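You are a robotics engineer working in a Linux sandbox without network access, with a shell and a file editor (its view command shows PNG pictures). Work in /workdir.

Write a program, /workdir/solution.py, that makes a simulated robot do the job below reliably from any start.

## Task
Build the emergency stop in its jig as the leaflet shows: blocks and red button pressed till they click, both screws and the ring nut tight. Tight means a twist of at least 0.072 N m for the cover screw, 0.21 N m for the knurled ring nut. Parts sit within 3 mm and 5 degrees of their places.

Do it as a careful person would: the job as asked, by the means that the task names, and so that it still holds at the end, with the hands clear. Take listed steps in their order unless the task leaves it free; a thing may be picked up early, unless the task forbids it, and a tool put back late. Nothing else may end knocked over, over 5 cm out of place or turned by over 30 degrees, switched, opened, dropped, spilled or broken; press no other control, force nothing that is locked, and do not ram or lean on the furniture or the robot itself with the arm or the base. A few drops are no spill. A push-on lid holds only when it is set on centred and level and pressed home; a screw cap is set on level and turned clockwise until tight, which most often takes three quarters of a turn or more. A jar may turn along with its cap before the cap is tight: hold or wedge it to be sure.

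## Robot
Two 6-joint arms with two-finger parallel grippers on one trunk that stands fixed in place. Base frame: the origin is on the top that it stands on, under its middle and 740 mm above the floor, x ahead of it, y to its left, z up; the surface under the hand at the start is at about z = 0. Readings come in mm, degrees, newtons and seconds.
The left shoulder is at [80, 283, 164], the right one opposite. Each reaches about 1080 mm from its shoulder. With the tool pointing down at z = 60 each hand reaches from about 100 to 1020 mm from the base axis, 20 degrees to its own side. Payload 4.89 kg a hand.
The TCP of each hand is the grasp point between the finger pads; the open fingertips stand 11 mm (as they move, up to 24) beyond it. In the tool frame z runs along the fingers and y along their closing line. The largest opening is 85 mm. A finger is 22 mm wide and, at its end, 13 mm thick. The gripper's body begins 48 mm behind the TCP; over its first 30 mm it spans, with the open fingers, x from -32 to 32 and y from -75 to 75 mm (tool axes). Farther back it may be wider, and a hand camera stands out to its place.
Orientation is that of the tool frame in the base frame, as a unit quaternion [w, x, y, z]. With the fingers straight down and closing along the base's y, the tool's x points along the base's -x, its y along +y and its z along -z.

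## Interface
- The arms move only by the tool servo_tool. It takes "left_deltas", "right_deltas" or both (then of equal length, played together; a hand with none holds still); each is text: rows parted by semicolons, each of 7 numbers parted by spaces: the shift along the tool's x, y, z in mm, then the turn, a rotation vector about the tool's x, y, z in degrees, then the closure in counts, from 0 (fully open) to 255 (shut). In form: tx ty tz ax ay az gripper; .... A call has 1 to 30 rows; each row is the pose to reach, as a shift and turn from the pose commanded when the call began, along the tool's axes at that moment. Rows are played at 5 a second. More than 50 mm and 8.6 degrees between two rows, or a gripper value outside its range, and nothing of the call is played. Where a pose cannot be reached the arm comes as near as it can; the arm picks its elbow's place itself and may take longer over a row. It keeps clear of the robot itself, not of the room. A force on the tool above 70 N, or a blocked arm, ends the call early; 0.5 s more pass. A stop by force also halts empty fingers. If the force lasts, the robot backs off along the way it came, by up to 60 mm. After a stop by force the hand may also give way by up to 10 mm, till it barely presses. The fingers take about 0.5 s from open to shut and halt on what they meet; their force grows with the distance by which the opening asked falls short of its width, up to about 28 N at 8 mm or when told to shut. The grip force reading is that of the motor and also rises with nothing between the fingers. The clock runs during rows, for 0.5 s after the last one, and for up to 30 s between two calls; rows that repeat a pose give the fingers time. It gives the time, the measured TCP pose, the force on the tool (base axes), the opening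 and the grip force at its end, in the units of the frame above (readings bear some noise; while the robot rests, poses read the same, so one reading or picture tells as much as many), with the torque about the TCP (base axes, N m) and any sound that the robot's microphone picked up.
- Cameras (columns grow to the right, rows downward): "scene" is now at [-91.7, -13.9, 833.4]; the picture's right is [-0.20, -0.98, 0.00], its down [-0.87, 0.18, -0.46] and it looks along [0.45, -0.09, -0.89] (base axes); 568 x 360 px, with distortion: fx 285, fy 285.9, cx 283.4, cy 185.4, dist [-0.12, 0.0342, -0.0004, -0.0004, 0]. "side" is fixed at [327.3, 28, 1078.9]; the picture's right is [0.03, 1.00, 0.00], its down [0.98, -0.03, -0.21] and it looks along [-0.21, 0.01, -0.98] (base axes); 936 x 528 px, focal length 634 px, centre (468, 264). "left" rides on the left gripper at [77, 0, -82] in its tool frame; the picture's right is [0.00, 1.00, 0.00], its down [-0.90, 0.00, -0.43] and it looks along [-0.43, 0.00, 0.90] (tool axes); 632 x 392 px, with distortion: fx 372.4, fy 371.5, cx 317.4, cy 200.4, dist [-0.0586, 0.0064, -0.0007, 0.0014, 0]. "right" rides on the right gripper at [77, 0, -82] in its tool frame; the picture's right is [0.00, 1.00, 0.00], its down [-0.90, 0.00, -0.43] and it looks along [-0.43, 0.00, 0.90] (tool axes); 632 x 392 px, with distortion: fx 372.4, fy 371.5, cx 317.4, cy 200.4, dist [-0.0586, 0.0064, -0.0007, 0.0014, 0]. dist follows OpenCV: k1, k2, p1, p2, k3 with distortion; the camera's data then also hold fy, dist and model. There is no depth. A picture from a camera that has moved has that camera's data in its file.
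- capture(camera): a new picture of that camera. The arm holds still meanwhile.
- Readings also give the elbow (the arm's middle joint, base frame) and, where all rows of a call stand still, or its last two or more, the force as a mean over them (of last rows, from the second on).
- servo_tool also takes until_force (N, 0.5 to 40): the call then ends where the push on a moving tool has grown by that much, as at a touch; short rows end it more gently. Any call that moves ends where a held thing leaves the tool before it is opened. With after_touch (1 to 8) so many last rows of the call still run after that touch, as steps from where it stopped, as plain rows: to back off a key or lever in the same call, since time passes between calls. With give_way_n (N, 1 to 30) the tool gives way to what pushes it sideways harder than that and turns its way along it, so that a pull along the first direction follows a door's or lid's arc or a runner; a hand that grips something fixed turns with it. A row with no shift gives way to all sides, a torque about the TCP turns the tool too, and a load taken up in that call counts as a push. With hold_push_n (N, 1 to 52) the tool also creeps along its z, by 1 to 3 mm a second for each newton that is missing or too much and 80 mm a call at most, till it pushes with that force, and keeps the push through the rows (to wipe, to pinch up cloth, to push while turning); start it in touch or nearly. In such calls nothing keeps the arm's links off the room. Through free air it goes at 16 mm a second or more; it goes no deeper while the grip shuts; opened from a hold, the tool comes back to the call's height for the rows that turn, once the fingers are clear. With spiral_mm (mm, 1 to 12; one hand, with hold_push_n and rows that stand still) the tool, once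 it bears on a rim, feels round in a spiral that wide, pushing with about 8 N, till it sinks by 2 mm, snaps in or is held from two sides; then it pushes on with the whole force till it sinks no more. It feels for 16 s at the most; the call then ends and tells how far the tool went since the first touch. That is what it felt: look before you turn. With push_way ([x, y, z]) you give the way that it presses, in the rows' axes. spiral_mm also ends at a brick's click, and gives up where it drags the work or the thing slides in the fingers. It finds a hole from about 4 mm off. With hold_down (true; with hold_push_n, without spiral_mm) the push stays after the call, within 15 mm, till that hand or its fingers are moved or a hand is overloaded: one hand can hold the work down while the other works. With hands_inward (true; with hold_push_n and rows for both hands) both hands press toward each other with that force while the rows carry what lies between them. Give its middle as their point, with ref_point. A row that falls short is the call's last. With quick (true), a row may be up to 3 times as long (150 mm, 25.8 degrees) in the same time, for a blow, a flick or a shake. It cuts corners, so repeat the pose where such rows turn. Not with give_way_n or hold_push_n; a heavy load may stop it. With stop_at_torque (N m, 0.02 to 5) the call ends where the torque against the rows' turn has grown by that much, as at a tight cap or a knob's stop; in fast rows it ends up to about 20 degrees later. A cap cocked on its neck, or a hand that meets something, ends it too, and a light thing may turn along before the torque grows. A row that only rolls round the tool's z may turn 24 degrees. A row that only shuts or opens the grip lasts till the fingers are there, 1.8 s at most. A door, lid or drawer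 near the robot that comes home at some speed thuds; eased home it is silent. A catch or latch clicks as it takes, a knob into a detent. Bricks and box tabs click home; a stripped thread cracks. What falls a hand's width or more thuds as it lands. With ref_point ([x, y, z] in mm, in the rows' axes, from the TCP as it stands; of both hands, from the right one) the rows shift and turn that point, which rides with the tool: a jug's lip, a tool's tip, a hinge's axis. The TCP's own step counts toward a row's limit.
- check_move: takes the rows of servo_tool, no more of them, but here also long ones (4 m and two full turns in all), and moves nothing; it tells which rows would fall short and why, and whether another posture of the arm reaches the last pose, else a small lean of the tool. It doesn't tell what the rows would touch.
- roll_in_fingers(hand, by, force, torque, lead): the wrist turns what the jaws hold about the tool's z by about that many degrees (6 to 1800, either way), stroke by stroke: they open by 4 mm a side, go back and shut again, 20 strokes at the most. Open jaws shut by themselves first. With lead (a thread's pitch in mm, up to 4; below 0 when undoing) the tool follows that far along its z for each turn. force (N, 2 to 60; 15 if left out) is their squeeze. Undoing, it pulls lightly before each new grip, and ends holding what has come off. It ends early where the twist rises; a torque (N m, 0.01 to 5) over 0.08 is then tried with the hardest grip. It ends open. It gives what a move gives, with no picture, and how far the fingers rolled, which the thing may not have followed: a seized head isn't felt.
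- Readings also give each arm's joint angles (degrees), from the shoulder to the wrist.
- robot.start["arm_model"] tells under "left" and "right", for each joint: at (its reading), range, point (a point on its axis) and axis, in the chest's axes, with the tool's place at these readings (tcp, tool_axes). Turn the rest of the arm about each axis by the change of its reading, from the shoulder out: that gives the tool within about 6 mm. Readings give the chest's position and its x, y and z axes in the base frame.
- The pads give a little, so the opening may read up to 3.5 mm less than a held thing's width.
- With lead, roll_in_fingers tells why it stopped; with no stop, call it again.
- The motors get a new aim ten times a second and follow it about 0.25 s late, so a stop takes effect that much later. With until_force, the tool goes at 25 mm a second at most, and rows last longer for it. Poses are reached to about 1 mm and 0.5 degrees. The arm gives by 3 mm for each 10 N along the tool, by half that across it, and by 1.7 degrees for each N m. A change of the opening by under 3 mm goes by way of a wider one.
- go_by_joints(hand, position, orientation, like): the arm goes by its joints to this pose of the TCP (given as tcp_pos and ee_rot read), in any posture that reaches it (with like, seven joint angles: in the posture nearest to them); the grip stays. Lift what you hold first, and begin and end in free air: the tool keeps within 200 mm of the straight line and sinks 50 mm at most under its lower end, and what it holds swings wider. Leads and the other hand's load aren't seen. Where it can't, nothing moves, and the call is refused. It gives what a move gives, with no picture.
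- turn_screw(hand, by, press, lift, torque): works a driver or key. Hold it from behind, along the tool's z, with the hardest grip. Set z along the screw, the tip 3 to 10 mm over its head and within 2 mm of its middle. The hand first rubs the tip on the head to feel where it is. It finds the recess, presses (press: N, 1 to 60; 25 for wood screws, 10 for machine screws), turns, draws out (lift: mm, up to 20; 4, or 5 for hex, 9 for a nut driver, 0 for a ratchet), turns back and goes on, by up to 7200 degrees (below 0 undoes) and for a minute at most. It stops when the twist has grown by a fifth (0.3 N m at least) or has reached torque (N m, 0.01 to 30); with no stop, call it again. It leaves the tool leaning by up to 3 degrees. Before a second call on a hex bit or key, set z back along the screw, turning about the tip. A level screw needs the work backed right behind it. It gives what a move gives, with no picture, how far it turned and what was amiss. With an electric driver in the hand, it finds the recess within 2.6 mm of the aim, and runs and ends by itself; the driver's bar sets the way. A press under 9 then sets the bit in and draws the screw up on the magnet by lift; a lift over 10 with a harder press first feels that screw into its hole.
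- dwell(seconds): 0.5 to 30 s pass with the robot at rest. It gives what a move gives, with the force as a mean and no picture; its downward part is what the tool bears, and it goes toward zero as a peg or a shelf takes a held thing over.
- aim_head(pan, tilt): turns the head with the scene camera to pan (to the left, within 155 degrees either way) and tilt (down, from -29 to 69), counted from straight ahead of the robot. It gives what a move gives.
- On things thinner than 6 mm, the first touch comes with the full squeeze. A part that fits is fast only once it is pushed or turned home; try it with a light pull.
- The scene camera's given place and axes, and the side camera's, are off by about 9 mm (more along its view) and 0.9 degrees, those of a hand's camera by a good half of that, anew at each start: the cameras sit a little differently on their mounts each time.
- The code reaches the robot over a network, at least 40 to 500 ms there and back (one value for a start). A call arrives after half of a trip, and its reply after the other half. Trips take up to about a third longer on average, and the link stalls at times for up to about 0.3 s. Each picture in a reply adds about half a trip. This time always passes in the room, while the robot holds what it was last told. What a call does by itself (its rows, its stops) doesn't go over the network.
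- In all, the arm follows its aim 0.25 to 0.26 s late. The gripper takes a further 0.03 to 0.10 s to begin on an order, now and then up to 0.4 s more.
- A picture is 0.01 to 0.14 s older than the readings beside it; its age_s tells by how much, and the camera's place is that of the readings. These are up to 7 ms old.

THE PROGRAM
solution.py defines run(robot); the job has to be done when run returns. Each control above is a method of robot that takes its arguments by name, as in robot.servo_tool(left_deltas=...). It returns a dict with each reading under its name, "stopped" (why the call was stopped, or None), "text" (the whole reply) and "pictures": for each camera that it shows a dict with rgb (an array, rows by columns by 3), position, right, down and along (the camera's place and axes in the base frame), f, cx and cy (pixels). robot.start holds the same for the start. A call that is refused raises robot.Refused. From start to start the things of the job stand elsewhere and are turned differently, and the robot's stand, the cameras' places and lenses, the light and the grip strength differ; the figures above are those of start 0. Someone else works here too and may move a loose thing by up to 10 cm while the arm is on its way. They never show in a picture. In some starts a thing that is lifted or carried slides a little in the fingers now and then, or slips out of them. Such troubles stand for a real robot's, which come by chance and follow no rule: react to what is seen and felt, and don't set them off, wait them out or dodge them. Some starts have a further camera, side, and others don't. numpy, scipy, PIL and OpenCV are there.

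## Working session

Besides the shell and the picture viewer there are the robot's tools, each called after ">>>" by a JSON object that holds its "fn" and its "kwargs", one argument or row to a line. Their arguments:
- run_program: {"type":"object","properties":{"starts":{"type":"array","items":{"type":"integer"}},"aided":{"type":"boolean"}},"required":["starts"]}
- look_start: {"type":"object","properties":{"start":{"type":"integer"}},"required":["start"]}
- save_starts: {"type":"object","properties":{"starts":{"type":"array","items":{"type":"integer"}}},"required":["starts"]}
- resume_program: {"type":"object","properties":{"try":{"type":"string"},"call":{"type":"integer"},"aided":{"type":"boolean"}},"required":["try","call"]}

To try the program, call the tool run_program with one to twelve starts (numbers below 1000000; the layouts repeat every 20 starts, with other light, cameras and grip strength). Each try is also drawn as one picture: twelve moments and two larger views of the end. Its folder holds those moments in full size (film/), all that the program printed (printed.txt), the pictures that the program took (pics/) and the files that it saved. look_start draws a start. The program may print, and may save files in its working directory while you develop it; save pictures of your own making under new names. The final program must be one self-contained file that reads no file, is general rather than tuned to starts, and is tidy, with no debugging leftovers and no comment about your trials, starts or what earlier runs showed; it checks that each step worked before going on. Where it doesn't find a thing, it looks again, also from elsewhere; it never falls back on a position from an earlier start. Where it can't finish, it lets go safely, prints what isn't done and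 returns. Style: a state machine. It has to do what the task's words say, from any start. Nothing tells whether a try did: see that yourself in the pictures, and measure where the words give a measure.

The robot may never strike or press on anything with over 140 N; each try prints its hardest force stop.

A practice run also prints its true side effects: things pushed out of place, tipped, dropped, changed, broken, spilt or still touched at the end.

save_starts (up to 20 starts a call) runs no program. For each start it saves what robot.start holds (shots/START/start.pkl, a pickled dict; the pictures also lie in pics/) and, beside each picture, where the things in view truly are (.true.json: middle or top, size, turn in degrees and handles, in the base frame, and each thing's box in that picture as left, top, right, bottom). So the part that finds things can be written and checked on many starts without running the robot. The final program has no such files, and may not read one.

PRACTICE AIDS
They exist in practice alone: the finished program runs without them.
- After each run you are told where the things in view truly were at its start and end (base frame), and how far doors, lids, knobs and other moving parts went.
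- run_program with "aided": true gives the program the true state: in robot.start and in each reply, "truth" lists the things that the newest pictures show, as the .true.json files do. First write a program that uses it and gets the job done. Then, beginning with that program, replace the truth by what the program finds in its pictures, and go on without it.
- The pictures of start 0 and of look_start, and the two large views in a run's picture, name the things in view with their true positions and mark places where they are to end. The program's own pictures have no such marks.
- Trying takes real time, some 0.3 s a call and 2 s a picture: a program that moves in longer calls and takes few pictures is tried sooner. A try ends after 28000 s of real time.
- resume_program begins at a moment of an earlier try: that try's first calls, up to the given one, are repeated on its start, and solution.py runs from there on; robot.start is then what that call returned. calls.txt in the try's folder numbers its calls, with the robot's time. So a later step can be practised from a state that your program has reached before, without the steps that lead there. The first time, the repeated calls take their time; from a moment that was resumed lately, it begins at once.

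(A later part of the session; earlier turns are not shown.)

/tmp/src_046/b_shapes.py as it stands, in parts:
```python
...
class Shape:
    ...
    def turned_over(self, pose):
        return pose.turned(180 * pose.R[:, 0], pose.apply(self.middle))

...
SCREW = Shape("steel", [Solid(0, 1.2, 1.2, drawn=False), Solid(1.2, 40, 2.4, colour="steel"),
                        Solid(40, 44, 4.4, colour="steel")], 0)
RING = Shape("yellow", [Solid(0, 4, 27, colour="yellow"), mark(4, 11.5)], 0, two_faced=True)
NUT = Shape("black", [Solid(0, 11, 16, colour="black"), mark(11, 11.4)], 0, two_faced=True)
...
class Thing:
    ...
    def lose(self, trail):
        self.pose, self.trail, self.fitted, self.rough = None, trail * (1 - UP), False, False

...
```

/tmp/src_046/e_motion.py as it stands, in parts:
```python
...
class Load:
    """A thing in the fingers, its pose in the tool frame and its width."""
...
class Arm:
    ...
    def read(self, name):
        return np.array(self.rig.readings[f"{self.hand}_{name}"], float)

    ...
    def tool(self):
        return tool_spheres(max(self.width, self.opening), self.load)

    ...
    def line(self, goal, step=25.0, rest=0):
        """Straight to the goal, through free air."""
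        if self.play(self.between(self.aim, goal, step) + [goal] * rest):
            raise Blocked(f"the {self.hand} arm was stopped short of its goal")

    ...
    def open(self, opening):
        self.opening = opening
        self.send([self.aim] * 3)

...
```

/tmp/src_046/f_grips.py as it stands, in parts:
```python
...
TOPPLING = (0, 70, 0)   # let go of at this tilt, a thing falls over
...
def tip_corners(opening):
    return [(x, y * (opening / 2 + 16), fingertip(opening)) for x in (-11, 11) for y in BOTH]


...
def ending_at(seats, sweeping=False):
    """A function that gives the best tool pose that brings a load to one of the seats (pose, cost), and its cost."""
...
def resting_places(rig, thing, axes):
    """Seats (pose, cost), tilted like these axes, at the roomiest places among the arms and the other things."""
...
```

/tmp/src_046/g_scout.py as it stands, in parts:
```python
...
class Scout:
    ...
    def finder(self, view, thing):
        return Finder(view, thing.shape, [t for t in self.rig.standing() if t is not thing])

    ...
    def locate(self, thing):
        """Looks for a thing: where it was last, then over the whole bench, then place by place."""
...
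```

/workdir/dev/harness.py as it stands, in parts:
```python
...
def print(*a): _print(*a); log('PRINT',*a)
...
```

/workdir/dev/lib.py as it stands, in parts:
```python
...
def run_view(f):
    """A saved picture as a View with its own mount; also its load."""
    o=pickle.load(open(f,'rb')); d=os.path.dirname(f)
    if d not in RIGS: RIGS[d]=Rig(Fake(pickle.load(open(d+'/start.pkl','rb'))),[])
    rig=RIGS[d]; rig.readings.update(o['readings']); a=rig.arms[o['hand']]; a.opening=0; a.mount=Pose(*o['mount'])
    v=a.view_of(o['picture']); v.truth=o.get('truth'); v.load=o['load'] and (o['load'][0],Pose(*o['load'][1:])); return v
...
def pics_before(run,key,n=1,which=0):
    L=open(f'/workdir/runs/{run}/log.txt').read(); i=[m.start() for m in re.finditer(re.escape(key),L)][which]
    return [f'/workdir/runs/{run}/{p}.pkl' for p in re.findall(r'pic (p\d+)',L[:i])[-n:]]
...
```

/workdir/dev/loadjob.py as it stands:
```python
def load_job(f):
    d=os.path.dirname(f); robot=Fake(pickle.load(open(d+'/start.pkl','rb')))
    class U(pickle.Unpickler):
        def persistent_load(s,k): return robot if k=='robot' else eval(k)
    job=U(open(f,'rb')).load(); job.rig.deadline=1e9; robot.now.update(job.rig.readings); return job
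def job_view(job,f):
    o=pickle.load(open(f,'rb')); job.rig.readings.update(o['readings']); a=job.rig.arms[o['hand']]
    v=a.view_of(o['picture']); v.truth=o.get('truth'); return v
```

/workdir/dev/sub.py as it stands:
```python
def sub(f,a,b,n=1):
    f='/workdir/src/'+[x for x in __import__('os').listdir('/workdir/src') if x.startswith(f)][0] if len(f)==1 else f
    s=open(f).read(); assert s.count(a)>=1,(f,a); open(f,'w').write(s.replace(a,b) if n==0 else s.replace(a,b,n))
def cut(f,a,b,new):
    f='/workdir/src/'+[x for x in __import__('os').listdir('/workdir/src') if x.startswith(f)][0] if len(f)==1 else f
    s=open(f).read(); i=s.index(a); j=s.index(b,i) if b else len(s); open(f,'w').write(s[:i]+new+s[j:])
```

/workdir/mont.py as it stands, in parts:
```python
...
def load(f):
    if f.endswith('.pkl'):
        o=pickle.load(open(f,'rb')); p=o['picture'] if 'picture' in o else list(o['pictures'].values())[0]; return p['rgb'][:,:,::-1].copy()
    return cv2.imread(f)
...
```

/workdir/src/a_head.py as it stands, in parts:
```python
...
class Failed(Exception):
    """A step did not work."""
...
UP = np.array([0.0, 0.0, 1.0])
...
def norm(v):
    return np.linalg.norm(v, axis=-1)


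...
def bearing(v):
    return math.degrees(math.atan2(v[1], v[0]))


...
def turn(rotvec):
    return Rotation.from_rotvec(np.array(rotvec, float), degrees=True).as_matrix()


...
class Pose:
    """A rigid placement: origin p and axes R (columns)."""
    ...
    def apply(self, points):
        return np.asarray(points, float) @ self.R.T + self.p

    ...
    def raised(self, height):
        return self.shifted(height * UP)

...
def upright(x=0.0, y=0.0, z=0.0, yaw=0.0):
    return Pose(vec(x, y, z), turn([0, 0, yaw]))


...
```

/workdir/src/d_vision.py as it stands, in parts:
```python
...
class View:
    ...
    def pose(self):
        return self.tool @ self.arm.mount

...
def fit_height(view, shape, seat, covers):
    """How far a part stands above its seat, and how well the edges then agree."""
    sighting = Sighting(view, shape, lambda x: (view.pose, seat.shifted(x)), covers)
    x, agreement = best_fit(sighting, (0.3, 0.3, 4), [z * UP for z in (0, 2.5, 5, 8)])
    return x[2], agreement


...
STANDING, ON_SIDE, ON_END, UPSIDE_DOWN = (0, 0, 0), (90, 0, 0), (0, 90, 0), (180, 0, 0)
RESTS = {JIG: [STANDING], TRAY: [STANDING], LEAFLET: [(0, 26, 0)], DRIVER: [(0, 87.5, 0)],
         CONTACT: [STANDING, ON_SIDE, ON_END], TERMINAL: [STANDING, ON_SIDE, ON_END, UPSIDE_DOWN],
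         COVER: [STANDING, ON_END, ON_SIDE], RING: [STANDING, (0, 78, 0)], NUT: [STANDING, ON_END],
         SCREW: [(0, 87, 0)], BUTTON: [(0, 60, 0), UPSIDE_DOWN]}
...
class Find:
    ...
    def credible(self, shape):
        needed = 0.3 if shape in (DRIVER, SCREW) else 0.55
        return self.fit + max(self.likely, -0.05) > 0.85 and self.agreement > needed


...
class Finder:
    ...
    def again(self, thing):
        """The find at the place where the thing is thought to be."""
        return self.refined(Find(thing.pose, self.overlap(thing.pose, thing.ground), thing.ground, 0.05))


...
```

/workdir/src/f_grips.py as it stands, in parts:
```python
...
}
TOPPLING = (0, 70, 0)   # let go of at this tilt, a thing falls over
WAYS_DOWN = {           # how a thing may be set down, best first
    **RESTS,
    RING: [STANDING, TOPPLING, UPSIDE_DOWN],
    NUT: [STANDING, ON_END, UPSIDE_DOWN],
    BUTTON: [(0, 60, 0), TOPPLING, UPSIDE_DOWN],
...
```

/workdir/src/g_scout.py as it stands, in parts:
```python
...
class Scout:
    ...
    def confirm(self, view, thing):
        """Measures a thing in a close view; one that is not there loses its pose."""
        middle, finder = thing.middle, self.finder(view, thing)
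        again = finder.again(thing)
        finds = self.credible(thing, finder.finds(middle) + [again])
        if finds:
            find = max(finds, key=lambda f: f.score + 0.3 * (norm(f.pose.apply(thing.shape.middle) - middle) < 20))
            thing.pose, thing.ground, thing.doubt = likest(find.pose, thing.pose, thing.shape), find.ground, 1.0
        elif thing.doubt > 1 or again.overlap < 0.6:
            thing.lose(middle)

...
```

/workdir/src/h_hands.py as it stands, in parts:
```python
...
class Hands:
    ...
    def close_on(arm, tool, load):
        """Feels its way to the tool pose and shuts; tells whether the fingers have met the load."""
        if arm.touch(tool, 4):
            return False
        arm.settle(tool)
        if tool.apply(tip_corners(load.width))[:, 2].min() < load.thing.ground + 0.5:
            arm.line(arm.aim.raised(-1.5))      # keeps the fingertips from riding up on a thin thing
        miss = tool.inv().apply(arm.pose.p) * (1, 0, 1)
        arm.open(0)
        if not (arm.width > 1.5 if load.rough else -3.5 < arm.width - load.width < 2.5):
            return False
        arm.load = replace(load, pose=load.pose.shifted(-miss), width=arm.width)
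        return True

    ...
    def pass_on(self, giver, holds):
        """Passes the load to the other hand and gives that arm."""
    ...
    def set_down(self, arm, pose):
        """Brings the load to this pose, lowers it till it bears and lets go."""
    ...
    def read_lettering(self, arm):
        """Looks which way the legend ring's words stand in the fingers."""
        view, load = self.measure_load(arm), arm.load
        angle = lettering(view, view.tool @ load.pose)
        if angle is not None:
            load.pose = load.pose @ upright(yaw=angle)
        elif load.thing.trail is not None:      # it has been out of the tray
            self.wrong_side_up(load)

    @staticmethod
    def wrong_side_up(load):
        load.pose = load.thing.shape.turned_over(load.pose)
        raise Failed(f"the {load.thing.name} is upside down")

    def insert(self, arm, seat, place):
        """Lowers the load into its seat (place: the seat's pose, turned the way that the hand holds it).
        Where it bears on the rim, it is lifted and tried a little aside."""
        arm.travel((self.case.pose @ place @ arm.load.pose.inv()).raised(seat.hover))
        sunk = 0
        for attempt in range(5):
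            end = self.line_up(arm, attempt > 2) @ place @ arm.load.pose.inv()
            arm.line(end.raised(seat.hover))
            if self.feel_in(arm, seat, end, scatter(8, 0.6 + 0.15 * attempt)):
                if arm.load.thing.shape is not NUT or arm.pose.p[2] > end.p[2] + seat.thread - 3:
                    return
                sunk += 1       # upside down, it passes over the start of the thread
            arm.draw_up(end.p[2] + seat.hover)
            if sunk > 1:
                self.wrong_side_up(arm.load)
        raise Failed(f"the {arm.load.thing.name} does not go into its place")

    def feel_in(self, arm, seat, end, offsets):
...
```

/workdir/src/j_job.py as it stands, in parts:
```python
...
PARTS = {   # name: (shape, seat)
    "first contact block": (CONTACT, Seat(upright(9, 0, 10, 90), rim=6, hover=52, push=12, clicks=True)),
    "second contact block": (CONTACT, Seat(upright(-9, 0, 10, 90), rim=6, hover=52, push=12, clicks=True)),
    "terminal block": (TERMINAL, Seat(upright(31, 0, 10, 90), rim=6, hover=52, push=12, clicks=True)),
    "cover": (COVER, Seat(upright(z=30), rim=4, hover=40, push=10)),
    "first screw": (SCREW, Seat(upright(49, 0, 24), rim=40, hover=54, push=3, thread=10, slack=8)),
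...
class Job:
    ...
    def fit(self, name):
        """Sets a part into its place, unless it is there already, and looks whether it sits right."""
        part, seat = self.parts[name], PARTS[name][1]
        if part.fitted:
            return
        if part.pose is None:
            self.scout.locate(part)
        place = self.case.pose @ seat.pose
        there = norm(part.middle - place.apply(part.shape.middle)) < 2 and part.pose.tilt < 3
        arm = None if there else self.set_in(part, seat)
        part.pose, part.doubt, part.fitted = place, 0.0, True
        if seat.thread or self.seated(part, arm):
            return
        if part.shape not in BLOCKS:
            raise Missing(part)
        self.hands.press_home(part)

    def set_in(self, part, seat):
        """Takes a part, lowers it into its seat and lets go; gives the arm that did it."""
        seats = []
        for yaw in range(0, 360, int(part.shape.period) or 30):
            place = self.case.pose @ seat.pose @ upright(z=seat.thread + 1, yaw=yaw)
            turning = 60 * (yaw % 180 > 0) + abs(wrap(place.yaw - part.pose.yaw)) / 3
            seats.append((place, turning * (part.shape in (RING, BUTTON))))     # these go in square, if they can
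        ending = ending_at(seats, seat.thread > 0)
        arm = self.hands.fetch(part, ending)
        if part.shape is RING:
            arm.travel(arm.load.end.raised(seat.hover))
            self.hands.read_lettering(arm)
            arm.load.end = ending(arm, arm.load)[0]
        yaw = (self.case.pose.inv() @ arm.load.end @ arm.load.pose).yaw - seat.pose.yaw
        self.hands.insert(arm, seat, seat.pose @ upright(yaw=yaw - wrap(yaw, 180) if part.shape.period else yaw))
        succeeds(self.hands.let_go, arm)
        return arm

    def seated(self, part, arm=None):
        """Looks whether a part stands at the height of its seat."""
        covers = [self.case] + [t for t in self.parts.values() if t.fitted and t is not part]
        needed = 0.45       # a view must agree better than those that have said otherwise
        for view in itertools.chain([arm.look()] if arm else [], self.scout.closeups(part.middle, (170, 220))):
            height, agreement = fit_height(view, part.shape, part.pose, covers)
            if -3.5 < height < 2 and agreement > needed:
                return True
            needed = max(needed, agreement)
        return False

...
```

```bash
cd /workdir; grep -h 'TAP .* screw True' runs/04[245]*/log.txt | sed 's/.* to \[//; s/\].*//' | awk '{printf "%s ",$3}'; echo; cat > /tmp/e.py <<'EOF'
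exec(open('/workdir/dev/sub.py').read())
sub('h','''        if tool.apply(tip_corners(load.width))[:, 2].min() < load.thing.ground + 0.5:
            arm.line(arm.aim.raised(-1.5))      # keeps the fingertips from riding up on a thin thing
''','''        if load.width < 10 and tool.apply(tip_corners(load.width))[:, 2].min() < load.thing.ground + 0.5:
            arm.line(arm.aim.raised(-1.5))      # keeps the fingertips from riding up on a thin shank
''')
sub('j','needed = 0.45 ','needed = 0.55 ')
sub('g','''        finds = self.credible(thing, finder.finds(middle) + [again])
        if finds:''','''        finds = self.credible(thing, finder.finds(middle) + [again])
        if thing.lying and thing.doubt <= 1:    # in a single view, a thing that lies may seem turned end for end
            finds = [f for f in finds if f is again or f.overlap > again.overlap + 0.08]
        if finds:''')
sub('h','''        elif load.thing.trail is not None:      # it has been out of the tray
            self.wrong_side_up(load)

    @staticmethod
    def wrong_side_up(load):
        load.pose = load.thing.shape.turned_over(load.pose)
        raise Failed(f"the {load.thing.name} is upside down")
''','''        elif load.thing.trail is not None:      # it has been out of the tray
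            self.turn_over(arm)
            raise Failed(f"the {load.thing.name} was upside down")

    def turn_over(self, arm):
        """Passes the legend ring to the other hand, which pinches its faces and lets it topple over."""
        ring = arm.load.thing
        arm.load.pose = arm.load.pose @ upright(yaw=bearing(arm.load.pose.R[0]))    # square with the fingers
        holds = [(Load(ring, Pose(39 * UP, turn((90 * s, 0, 0))) @ upright(z=-2, yaw=90 * way), 4.0), 0.0)
                 for s in BOTH for way in BOTH]
        arm = self.pass_on(arm, {arm.partner: holds})
        end, cost = ending_at(resting_places(self.rig, ring, turn(TOPPLING_OVER)))(arm, arm.load)
        if cost == np.inf:
            raise Failed(f"there is no place to turn the {ring.name} over")
        self.set_down(arm, end @ arm.load.pose)
        ring.lose(ring.middle)
''')
sub('h','''            if sunk > 1:
                self.wrong_side_up(arm.load)
''','''            if sunk > 1:
                arm.load.pose = NUT.turned_over(arm.load.pose)
                raise Failed(f"the {arm.load.thing.name} is upside down")
''')
sub('f','''TOPPLING = (0, 70, 0)   # let go of at this tilt, a thing falls over
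WAYS_DOWN = {           # how a thing may be set down, best first
    **RESTS,
    RING: [STANDING, TOPPLING, UPSIDE_DOWN],
''','''TOPPLING, TOPPLING_OVER = (0, 70, 0), (0, 125, 0)   # let go of at these tilts, a thing falls this way or that
WAYS_DOWN = {       # how a thing may be set down, best first
    **RESTS,
    RING: [STANDING, TOPPLING, TOPPLING_OVER],
''')
sub('j','''        if part.pose is None:
            self.scout.locate(part)
        place = self.case.pose @ seat.pose
        there = norm(part.middle - place.apply(part.shape.middle)) < 2 and part.pose.tilt < 3
''','''        place = self.case.pose @ seat.pose
        if part.pose is None:
            self.find_again(part, place.raised(seat.thread))
        there = norm(part.middle - place.raised(seat.thread).apply(part.shape.middle)) < 2 and part.pose.tilt < 3
''')
sub('j','''    def set_in(self, part, seat):''','''    def find_again(self, part, place):
        """Looks for a lost part; a screw or nut that was lost over its place may have fallen into it."""
        if part.shape in (SCREW, NUT) and part.trail is not None and norm((part.trail - place.p)[:2]) < 25:
            if self.seated(replace(part, pose=place)):
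                part.pose = place
                return
        self.scout.locate(part)

    def set_in(self, part, seat):''')
EOF
python3 /tmp/e.py; export OMP_NUM_THREADS=1 OPENBLAS_NUM_THREADS=1; cat > /tmp/t5.py <<'EOF'
exec(open('/workdir/dev/lib.py').read()); exec(open('/workdir/dev/loadjob.py').read())
for run in sorted(glob.glob('/workdir/runs/044*'))+sorted(glob.glob('/workdir/runs/042*')):
    r=run.split('/')[-1]; out=[]
    try:
        job=load_job(sorted(glob.glob(run+'/job_*_FIRST_SCREW.pkl'))[0])
    except Exception as e: print(r,'skip',type(e)); continue
    v=job_view(job,pics_before(r,'STEP FIRST_SCREW')[0]); covers=[job.case,job.parts['cover']]
    for n in('first screw','second screw'):
        seat=PARTS[n][1]; out.append(np.round(fit_height(v,SCREW,(job.case.pose@seat.pose).raised(10),covers),2))
    try:
        f=pics_before(r,'STEP RUN_SECOND')[0]; v=run_view(f); seat=PARTS['first screw'][1]
        out.append(('there',np.round(fit_height(v,SCREW,(job.case.pose@seat.pose).raised(3),covers),2)))
        v=run_view(pics_before(r,'STEP NUT')[0]); seat=PARTS['ring nut'][1]
        out.append(('nut',np.round(fit_height(v,NUT,(job.case.pose@seat.pose).raised(4.5),covers),2)))
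    except IndexError: pass
    print(r,*out)
EOF
python3 /tmp/t5.py
```

```text
9. 9.5 8.8 8.4 9.2 9.3 10.1 9.5 9.5 9.5 8.7 9.7 8.8 8.8 8.7 9.3 9.3 10.1 8.9 8.5 9.6 10. 9.4 11.1 8.9 9.1 9.5 9.3 9.5 9.6 9.5 9.5 9.5 10.1 9.2 8.9 9.3 9. 9.5 8.9 9.8 9.6 9. 9.4 8.8 9.9 9.4 9.4 9. 9.5 9.4 8.7 9.7 8.5 9.1 9. 8.2 9.3 9.6 
044_start212 [0.68 0.14] [-4.75  0.19] ('there', array([0., 0.])) ('nut', array([5.34, 0.29]))
044_start213 [0.25 0.1 ] [6.21 0.08] ('there', array([0.25, 0.54])) ('nut', array([6.41, 0.28]))
044_start214 [0.77 0.14] [8.59 0.16] ('there', array([-1.26,  0.43])) ('nut', array([-1.8 ,  0.24]))
044_start215 [-1.01  0.17] [3.43 0.28] ('there', array([2.6 , 0.54])) ('nut', array([6.45, 0.26]))
044_start216 [1.81 0.12] [0.9  0.14] ('there', array([-0.56,  0.54])) ('nut', array([0.94, 0.33]))
044_start217 [7.3  0.12] [0.64 0.13] ('there', array([0., 0.])) ('nut', array([6.27, 0.34]))
044_start218 [0.19 0.11] [-1.54  0.24] ('there', array([1.26, 0.46])) ('nut', array([0.92, 0.25]))
044_start219 [-2.29  0.21] [4.12 0.11] ('there', array([4.27, 0.48])) ('nut', array([7.04, 0.32]))
044_start220 [0.56 0.15] [-2.23  0.11] ('there', array([1.82, 0.46])) ('nut', array([0.46, 0.32]))
044_start221 [0.58 0.1 ] [5.71 0.11] ('there', array([0.61, 0.42])) ('nut', array([7.61, 0.29]))
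044_start222 [0.39 0.17] [-0.04  0.  ] ('there', array([1.4 , 0.32])) ('nut', array([-0.52,  0.26]))
044_start223 [0.71 0.11] [-1.56  0.23] ('there', array([-1.69,  0.85])) ('nut', array([-0.31,  0.32]))
042_start200 [0.96 0.07] [-4.43  0.12] ('there', array([0., 0.]))
042_start201 [0.74 0.1 ] [7.66 0.15] ('there', array([0., 0.]))
042_start202 skip <class 'IndexError'>
042_start203 [-6.1   0.12] [0.1  0.07] ('there', array([0., 0.]))
042_start204 [0.59 0.1 ] [-3.11  0.15] ('there', array([0., 0.])) ('nut', array([4.73, 0.32]))
042_start205 [0.47 0.14] [4.29 0.18] ('there', array([2.11, 0.54]))
042_start206 [-1.82  0.24] [0.77 0.12] ('there', array([-1.52,  0.81])) ('nut', array([-1.48,  0.36]))
042_start207 [1.02 0.14] [7.38 0.17] ('there', array([0., 0.])) ('nut', array([-2.04,  0.31]))
042_start208 [1.01 0.1 ] [7.69 0.16] ('there', array([0.04, 0.56])) ('nut', array([-0.68,  0.31]))
042_start209 [-2.2   0.19] [1.5  0.19] ('there', array([-1.82,  0.62]))
042_start210 [-0.83  0.1 ] [2.02 0.1 ] ('there', array([0.29, 0.5 ]))
042_start211 [-0.38  0.14] [-1.87  0.17] ('there', array([0.03, 0.56])) ('nut', array([0.23, 0.27]))
```

```bash
cd /workdir; ls; wc -l src/*.py; cat dev/testB.py; cat dev/droptest.py; diff -rq src /tmp/src_046
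```

```text
build.py
dev
lg.sh
log.txt
mont.py
pics
runs
shots
solution.py
src
start0
t.py
tab.py
v
   136 src/a_head.py
   264 src/b_shapes.py
    81 src/c_kin.py
   524 src/d_vision.py
   340 src/e_motion.py
   272 src/f_grips.py
   184 src/g_scout.py
   318 src/h_hands.py
   132 src/i_driver.py
   270 src/j_job.py
  2521 total
ORDER='SURVEY CALIBRATE INVENTORY COVER RING NUT BUTTON'.split()
PLAN={'switch':0,'cover':1,'legend ring':1,'ring nut':1,'red button':1}
TRIALS={}

# ---- test of the recovery: the fingers open on the way
import random
DROPS=Counter(); RND=[None]
_follow=Arm.follow
def follow(self,corners):
    if self.load and DROPS[self.load.thing.name]<PLAN.get(self.load.thing.name,0) and ARMED[0]:
        poses=[q for a,b in zip(corners,corners[1:]) for q in self.between(a,b,32)]
        if len(poses)>2 and RND[0].random()<0.8:
            thing=self.load.thing; DROPS[thing.name]+=1
            k=RND[0].randrange(1,len(poses)); 
            if k>8: self.play(poses[:k-6]); poses=poses[k-6:]; k=6
            a=self.rows(poses[:k]); self.opening=self.load.width+14; b=self.rows(poses[k:k+2]); self.opening=0
            self.rig.call('servo_tool',**{self.hand+'_deltas':a+'; '+b}); self.take_aim()
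            self.load=None; thing.lose(self.pose.p); log('FORCED DROP',thing.name,self.pose.p)
            raise Dropped('forced '+thing.name)
    _follow(self,corners)
Arm.follow=follow
ARMED=[True]
_insert=Hands.insert
def insert(self,arm,seat,place):
    name=arm.load.thing.name
    if seat.slides and DROPS[name]>=PLAN.get(name,0) and not DROPS['spiral'+name]:
        DROPS['spiral'+name]=1
        arm.travel((self.case.pose @ place @ arm.load.pose.inv()).raised(seat.hover))
        for k in range(TRIALS.get(name,0)):
            end=self.line_up(arm)@place@arm.load.pose.inv(); off=(1.8+0.3*k)*toward(RND[0].random()*360)
            clear=end.raised(seat.rim+3); arm.line(clear.shifted(off)); bottom=end.p[2]+seat.thread
            if not self.press_in(arm,seat,bottom):
                t=self.rig.readings['t']; r=self.slide_in(arm,seat,bottom); log('SPIRAL',name,r,off,arm.pose.p-end.p,arm.force,round(self.rig.readings['t']-t))
            else: r=True
            if r and seat.thread and k==TRIALS[name]-1: return
            arm.draw_up(clear.p[2]); arm.line(arm.aim.at_height(end.p[2]+seat.hover),6)
    _insert(self,arm,seat,place)
Hands.insert=insert
def work(self):
    RND[0]=random.Random(int(1000*abs(self.rig.readings['left_tcp_pos'][0]))+int(self.rig.readings['pictures']['left']['rgb'].sum()))
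    for name in ORDER:
        self.step=Step[name] if name!='DRIVER' else Step.TIGHTEN_FIRST_SCREW
        t0=self.rig.readings['t']
        for k in range(5):
            if self.rig.readings['t']>t0+550: continue
            try:
                if name=='DRIVER':
                    log('STEP DRIVER call',N[0])
                    heads=[seat.pose.apply(44*UP) for shape,seat in PARTS.values() if shape is SCREW]
                    self.screwdriver=self.screwdriver or Screwdriver(self.hands,self.driver,self.case.pose.apply(heads))
                    arm=self.screwdriver.hold(); arm.travel(turning_poses(arm,self.case.pose.apply(heads[0])+FROM_BEHIND.p,tool_spheres(HANDLE))[0][0].raised(26))
                else: self.act()
                break
            except Failed as failure:
                print(f"Trouble with {name}: {failure}"); ARMED[0]=False; self.make_safe(); ARMED[0]=True
                if isinstance(failure,Missing): failure.part.lose(failure.part.middle)
        else:
            print('GAVE UP',name)
            if 'SCREW' not in name: return
    self.step=Step.DONE
Job.work=work
Files src/a_head.py and /tmp/src_046/a_head.py differ
Files src/d_vision.py and /tmp/src_046/d_vision.py differ
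Files src/f_grips.py and /tmp/src_046/f_grips.py differ
Files src/g_scout.py and /tmp/src_046/g_scout.py differ
Files src/h_hands.py and /tmp/src_046/h_hands.py differ
Files src/j_job.py and /tmp/src_046/j_job.py differ
```

```bash
cd /workdir; diff -ru /tmp/src_046 src | head -600
```

```text
diff -ru /tmp/src_046/a_head.py src/a_head.py
--- /tmp/src_046/a_head.py	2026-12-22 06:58:13.552499656 +0000
+++ src/a_head.py	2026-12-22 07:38:49.856528354 +0000
@@ -13,7 +13,7 @@
 
 import cv2
 import numpy as np
-from scipy.ndimage import gaussian_filter1d, median_filter
+from scipy.ndimage import gaussian_filter1d, grey_closing
 from scipy.sparse.csgraph import dijkstra
 from scipy.spatial.transform import Rotation
 
diff -ru /tmp/src_046/d_vision.py src/d_vision.py
--- /tmp/src_046/d_vision.py	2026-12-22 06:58:13.552613633 +0000
+++ src/d_vision.py	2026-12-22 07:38:49.857319591 +0000
@@ -494,14 +494,16 @@
     return finds
 
 
-def lettered(view, ring):
-    """Whether the lettering shows on the upper face of the legend ring, which is at this pose."""
-    circles = np.array([[r * toward(a) + 4 * UP for a in range(360)] for r in (16, 18, 20, 22)])
+def lettering(view, ring):
+    """By how much the two words on the legend ring are turned from where this pose of it has them.
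+    None if its upper face shows no words."""
+    angles = range(360)
+    circles = np.array([[r * toward(a) + 4 * UP for a in angles] for r in range(17, 24)])
     points = view.pose.inv().apply(ring.apply(circles.reshape(-1, 3)))
     u, v = np.clip(np.round(view.pixels(points)), 0, view.size - 1).astype(int).T
-    light = view.rgb[v, u, :2].sum(1).reshape(4, 360)
-    dark = light < 0.75 * median_filter(light, (1, 61), mode="wrap")
-    return dark.ravel()[view.shows(points)].mean() > 0.02
+    light = view.rgb[v, u, :2].sum(1).reshape(-1, 360)
+    ink = (light < 0.75 * grey_closing(light, (1, 15), mode="wrap")) & view.shows(points).reshape(-1, 360)
+    return bearing(-ink.sum(0) @ [toward(2 * a) for a in angles]) / 2 if ink.mean() > 0.02 else None
 
 
 def area_of(outlines):
diff -ru /tmp/src_046/f_grips.py src/f_grips.py
--- /tmp/src_046/f_grips.py	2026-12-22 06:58:13.552658061 +0000
+++ src/f_grips.py	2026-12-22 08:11:08.110346650 +0000
@@ -40,10 +40,10 @@
     + [Pinch((0, y, 22), 44, 19, 2, 80 + 2 * abs(y)) for y in (0, 6, -6)],
     DRIVER: [Pinch((0, 0, 86), 5.8, 16, cost=110), Pinch((0, 0, 180), 31.5, 11, cost=110)],
 }
-TOPPLING = (0, 70, 0)   # let go of at this tilt, a thing falls over
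-WAYS_DOWN = {           # how a thing may be set down, best first
+TOPPLING, TOPPLING_OVER = (0, 70, 0), (0, 125, 0)   # let go of at these tilts, a thing falls this way or that
+WAYS_DOWN = {       # how a thing may be set down, best first
     **RESTS,
-    RING: [STANDING, TOPPLING, UPSIDE_DOWN],
+    RING: [STANDING, TOPPLING, TOPPLING_OVER],
     NUT: [STANDING, ON_END, UPSIDE_DOWN],
     BUTTON: [(0, 60, 0), TOPPLING, UPSIDE_DOWN],
 }
diff -ru /tmp/src_046/g_scout.py src/g_scout.py
--- /tmp/src_046/g_scout.py	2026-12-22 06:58:13.552735346 +0000
+++ src/g_scout.py	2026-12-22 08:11:08.109081173 +0000
@@ -135,6 +135,8 @@
         middle, finder = thing.middle, self.finder(view, thing)
         again = finder.again(thing)
         finds = self.credible(thing, finder.finds(middle) + [again])
+        if thing.lying and thing.doubt <= 1:    # in a single view, a thing that lies may seem turned end for end
+            finds = [f for f in finds if f is again or f.overlap > again.overlap + 0.08]
         if finds:
             find = max(finds, key=lambda f: f.score + 0.3 * (norm(f.pose.apply(thing.shape.middle) - middle) < 20))
             thing.pose, thing.ground, thing.doubt = likest(find.pose, thing.pose, thing.shape), find.ground, 1.0
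diff -ru /tmp/src_046/h_hands.py src/h_hands.py
--- /tmp/src_046/h_hands.py	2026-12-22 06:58:13.552805215 +0000
+++ src/h_hands.py	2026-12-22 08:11:08.109718802 +0000
@@ -77,8 +77,8 @@
         if arm.touch(tool, 4):
             return False
         arm.settle(tool)
-        if tool.apply(tip_corners(load.width))[:, 2].min() < load.thing.ground + 0.5:
-            arm.line(arm.aim.raised(-1.5))      # keeps the fingertips from riding up on a thin thing
+        if load.width < 10 and tool.apply(tip_corners(load.width))[:, 2].min() < load.thing.ground + 0.5:
+            arm.line(arm.aim.raised(-1.5))      # keeps the fingertips from riding up on a thin shank
         miss = tool.inv().apply(arm.pose.p) * (1, 0, 1)
         arm.open(0)
         if not (arm.width > 1.5 if load.rough else -3.5 < arm.width - load.width < 2.5):
@@ -191,16 +191,32 @@
         """Measures the load and the case in one picture; gives the case's pose as this hand sees it."""
         view, load = self.measure_load(arm, in_doubt), arm.load
         held = Thing(load.thing.name, load.thing.shape, view.tool @ load.pose)
-        if held.shape is RING and load.thing.trail is not None and not lettered(view, held.pose):
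-            self.wrong_side_up(load)
         sighting = Sighting(view, self.assembly(), lambda x: (view.pose, slid(self.case.pose, x)), [held])
         x, agreement = best_fit(sighting, (0.4, 0.4, 0.3), [np.zeros(3)])
         return slid(self.case.pose, x) if agreement > 0.4 else self.case.pose
 
-    @staticmethod
-    def wrong_side_up(load):
-        load.pose = load.thing.shape.turned_over(load.pose)
-        raise Failed(f"the {load.thing.name} is upside down")
+    def read_lettering(self, arm):
+        """Looks which way the legend ring's words stand in the fingers."""
+        view, load = self.measure_load(arm), arm.load
+        angle = lettering(view, view.tool @ load.pose)
+        if angle is not None:
+            load.pose = load.pose @ upright(yaw=angle)
+        elif load.thing.trail is not None:      # it has been out of the tray
+            self.turn_over(arm)
+            raise Failed(f"the {load.thing.name} was upside down")
+
+    def turn_over(self, arm):
+        """Passes the legend ring to the other hand, which pinches its faces and lets it topple over."""
+        ring = arm.load.thing
+        arm.load.pose = arm.load.pose @ upright(yaw=bearing(arm.load.pose.R[0]))    # square with the fingers
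+        holds = [(Load(ring, Pose(39 * UP, turn((90 * s, 0, 0))) @ upright(z=-2, yaw=90 * way), 4.0), 0.0)
+                 for s in BOTH for way in BOTH]
+        arm = self.pass_on(arm, {arm.partner: holds})
+        end, cost = ending_at(resting_places(self.rig, ring, turn(TOPPLING_OVER)))(arm, arm.load)
+        if cost == np.inf:
+            raise Failed(f"there is no place to turn the {ring.name} over")
+        self.set_down(arm, end @ arm.load.pose)
+        ring.lose(ring.middle)
 
     def insert(self, arm, seat, place):
         """Lowers the load into its seat (place: the seat's pose, turned the way that the hand holds it).
@@ -216,7 +232,8 @@
                 sunk += 1       # upside down, it passes over the start of the thread
             arm.draw_up(end.p[2] + seat.hover)
             if sunk > 1:
-                self.wrong_side_up(arm.load)
+                arm.load.pose = NUT.turned_over(arm.load.pose)
+                raise Failed(f"the {arm.load.thing.name} is upside down")
         raise Failed(f"the {arm.load.thing.name} does not go into its place")
 
     def feel_in(self, arm, seat, end, offsets):
diff -ru /tmp/src_046/j_job.py src/j_job.py
--- /tmp/src_046/j_job.py	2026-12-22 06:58:13.552842998 +0000
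+++ src/j_job.py	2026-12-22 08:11:08.111010874 +0000
@@ -187,10 +187,10 @@
         part, seat = self.parts[name], PARTS[name][1]
         if part.fitted:
             return
-        if part.pose is None:
-            self.scout.locate(part)
         place = self.case.pose @ seat.pose
-        there = norm(part.middle - place.apply(part.shape.middle)) < 2 and part.pose.tilt < 3
+        if part.pose is None:
+            self.find_again(part, place.raised(seat.thread))
+        there = norm(part.middle - place.raised(seat.thread).apply(part.shape.middle)) < 2 and part.pose.tilt < 3
         arm = None if there else self.set_in(part, seat)
         part.pose, part.doubt, part.fitted = place, 0.0, True
         if seat.thread or self.seated(part, arm):
@@ -199,13 +199,27 @@
             raise Missing(part)
         self.hands.press_home(part)
 
+    def find_again(self, part, place):
+        """Looks for a lost part; a screw or nut that was lost over its place may have fallen into it."""
+        if part.shape in (SCREW, NUT) and part.trail is not None and norm((part.trail - place.p)[:2]) < 25:
+            if self.seated(replace(part, pose=place)):
+                part.pose = place
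+                return
+        self.scout.locate(part)
+
     def set_in(self, part, seat):
         """Takes a part, lowers it into its seat and lets go; gives the arm that did it."""
-        yaws = range(0, 360, int(part.shape.period) or 30)
-        seats = [(self.case.pose @ seat.pose @ upright(yaw=yaw), 0.0) for yaw in yaws]
-        if not part.shape.period and not seat.thread:       # lettering keeps its direction if it can
-            seats = [(q, 60.0) for q, _ in seats] + [(Pose(seats[0][0].p, turn(part.pose.yaw * UP)), 0.0)]
-        arm = self.hands.fetch(part, ending_at([(q.raised(seat.thread + 1), c) for q, c in seats], seat.thread > 0))
+        seats = []
+        for yaw in range(0, 360, int(part.shape.period) or 30):
+            place = self.case.pose @ seat.pose @ upright(z=seat.thread + 1, yaw=yaw)
+            turning = 60 * (yaw % 180 > 0) + abs(wrap(place.yaw - part.pose.yaw)) / 3
+            seats.append((place, turning * (part.shape in (RING, BUTTON))))     # these go in square, if they can
+        ending = ending_at(seats, seat.thread > 0)
+        arm = self.hands.fetch(part, ending)
+        if part.shape is RING:
+            arm.travel(arm.load.end.raised(seat.hover))
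+            self.hands.read_lettering(arm)
+            arm.load.end = ending(arm, arm.load)[0]
         yaw = (self.case.pose.inv() @ arm.load.end @ arm.load.pose).yaw - seat.pose.yaw
         self.hands.insert(arm, seat, seat.pose @ upright(yaw=yaw - wrap(yaw, 180) if part.shape.period else yaw))
         succeeds(self.hands.let_go, arm)
@@ -214,7 +228,7 @@
     def seated(self, part, arm=None):
         """Looks whether a part stands at the height of its seat."""
         covers = [self.case] + [t for t in self.parts.values() if t.fitted and t is not part]
-        needed = 0.45       # a view must agree better than those that have said otherwise
+        needed = 0.55       # a view must agree better than those that have said otherwise
         for view in itertools.chain([arm.look()] if arm else [], self.scout.closeups(part.middle, (170, 220))):
             height, agreement = fit_height(view, part.shape, part.pose, covers)
             if -3.5 < height < 2 and agreement > needed:
```

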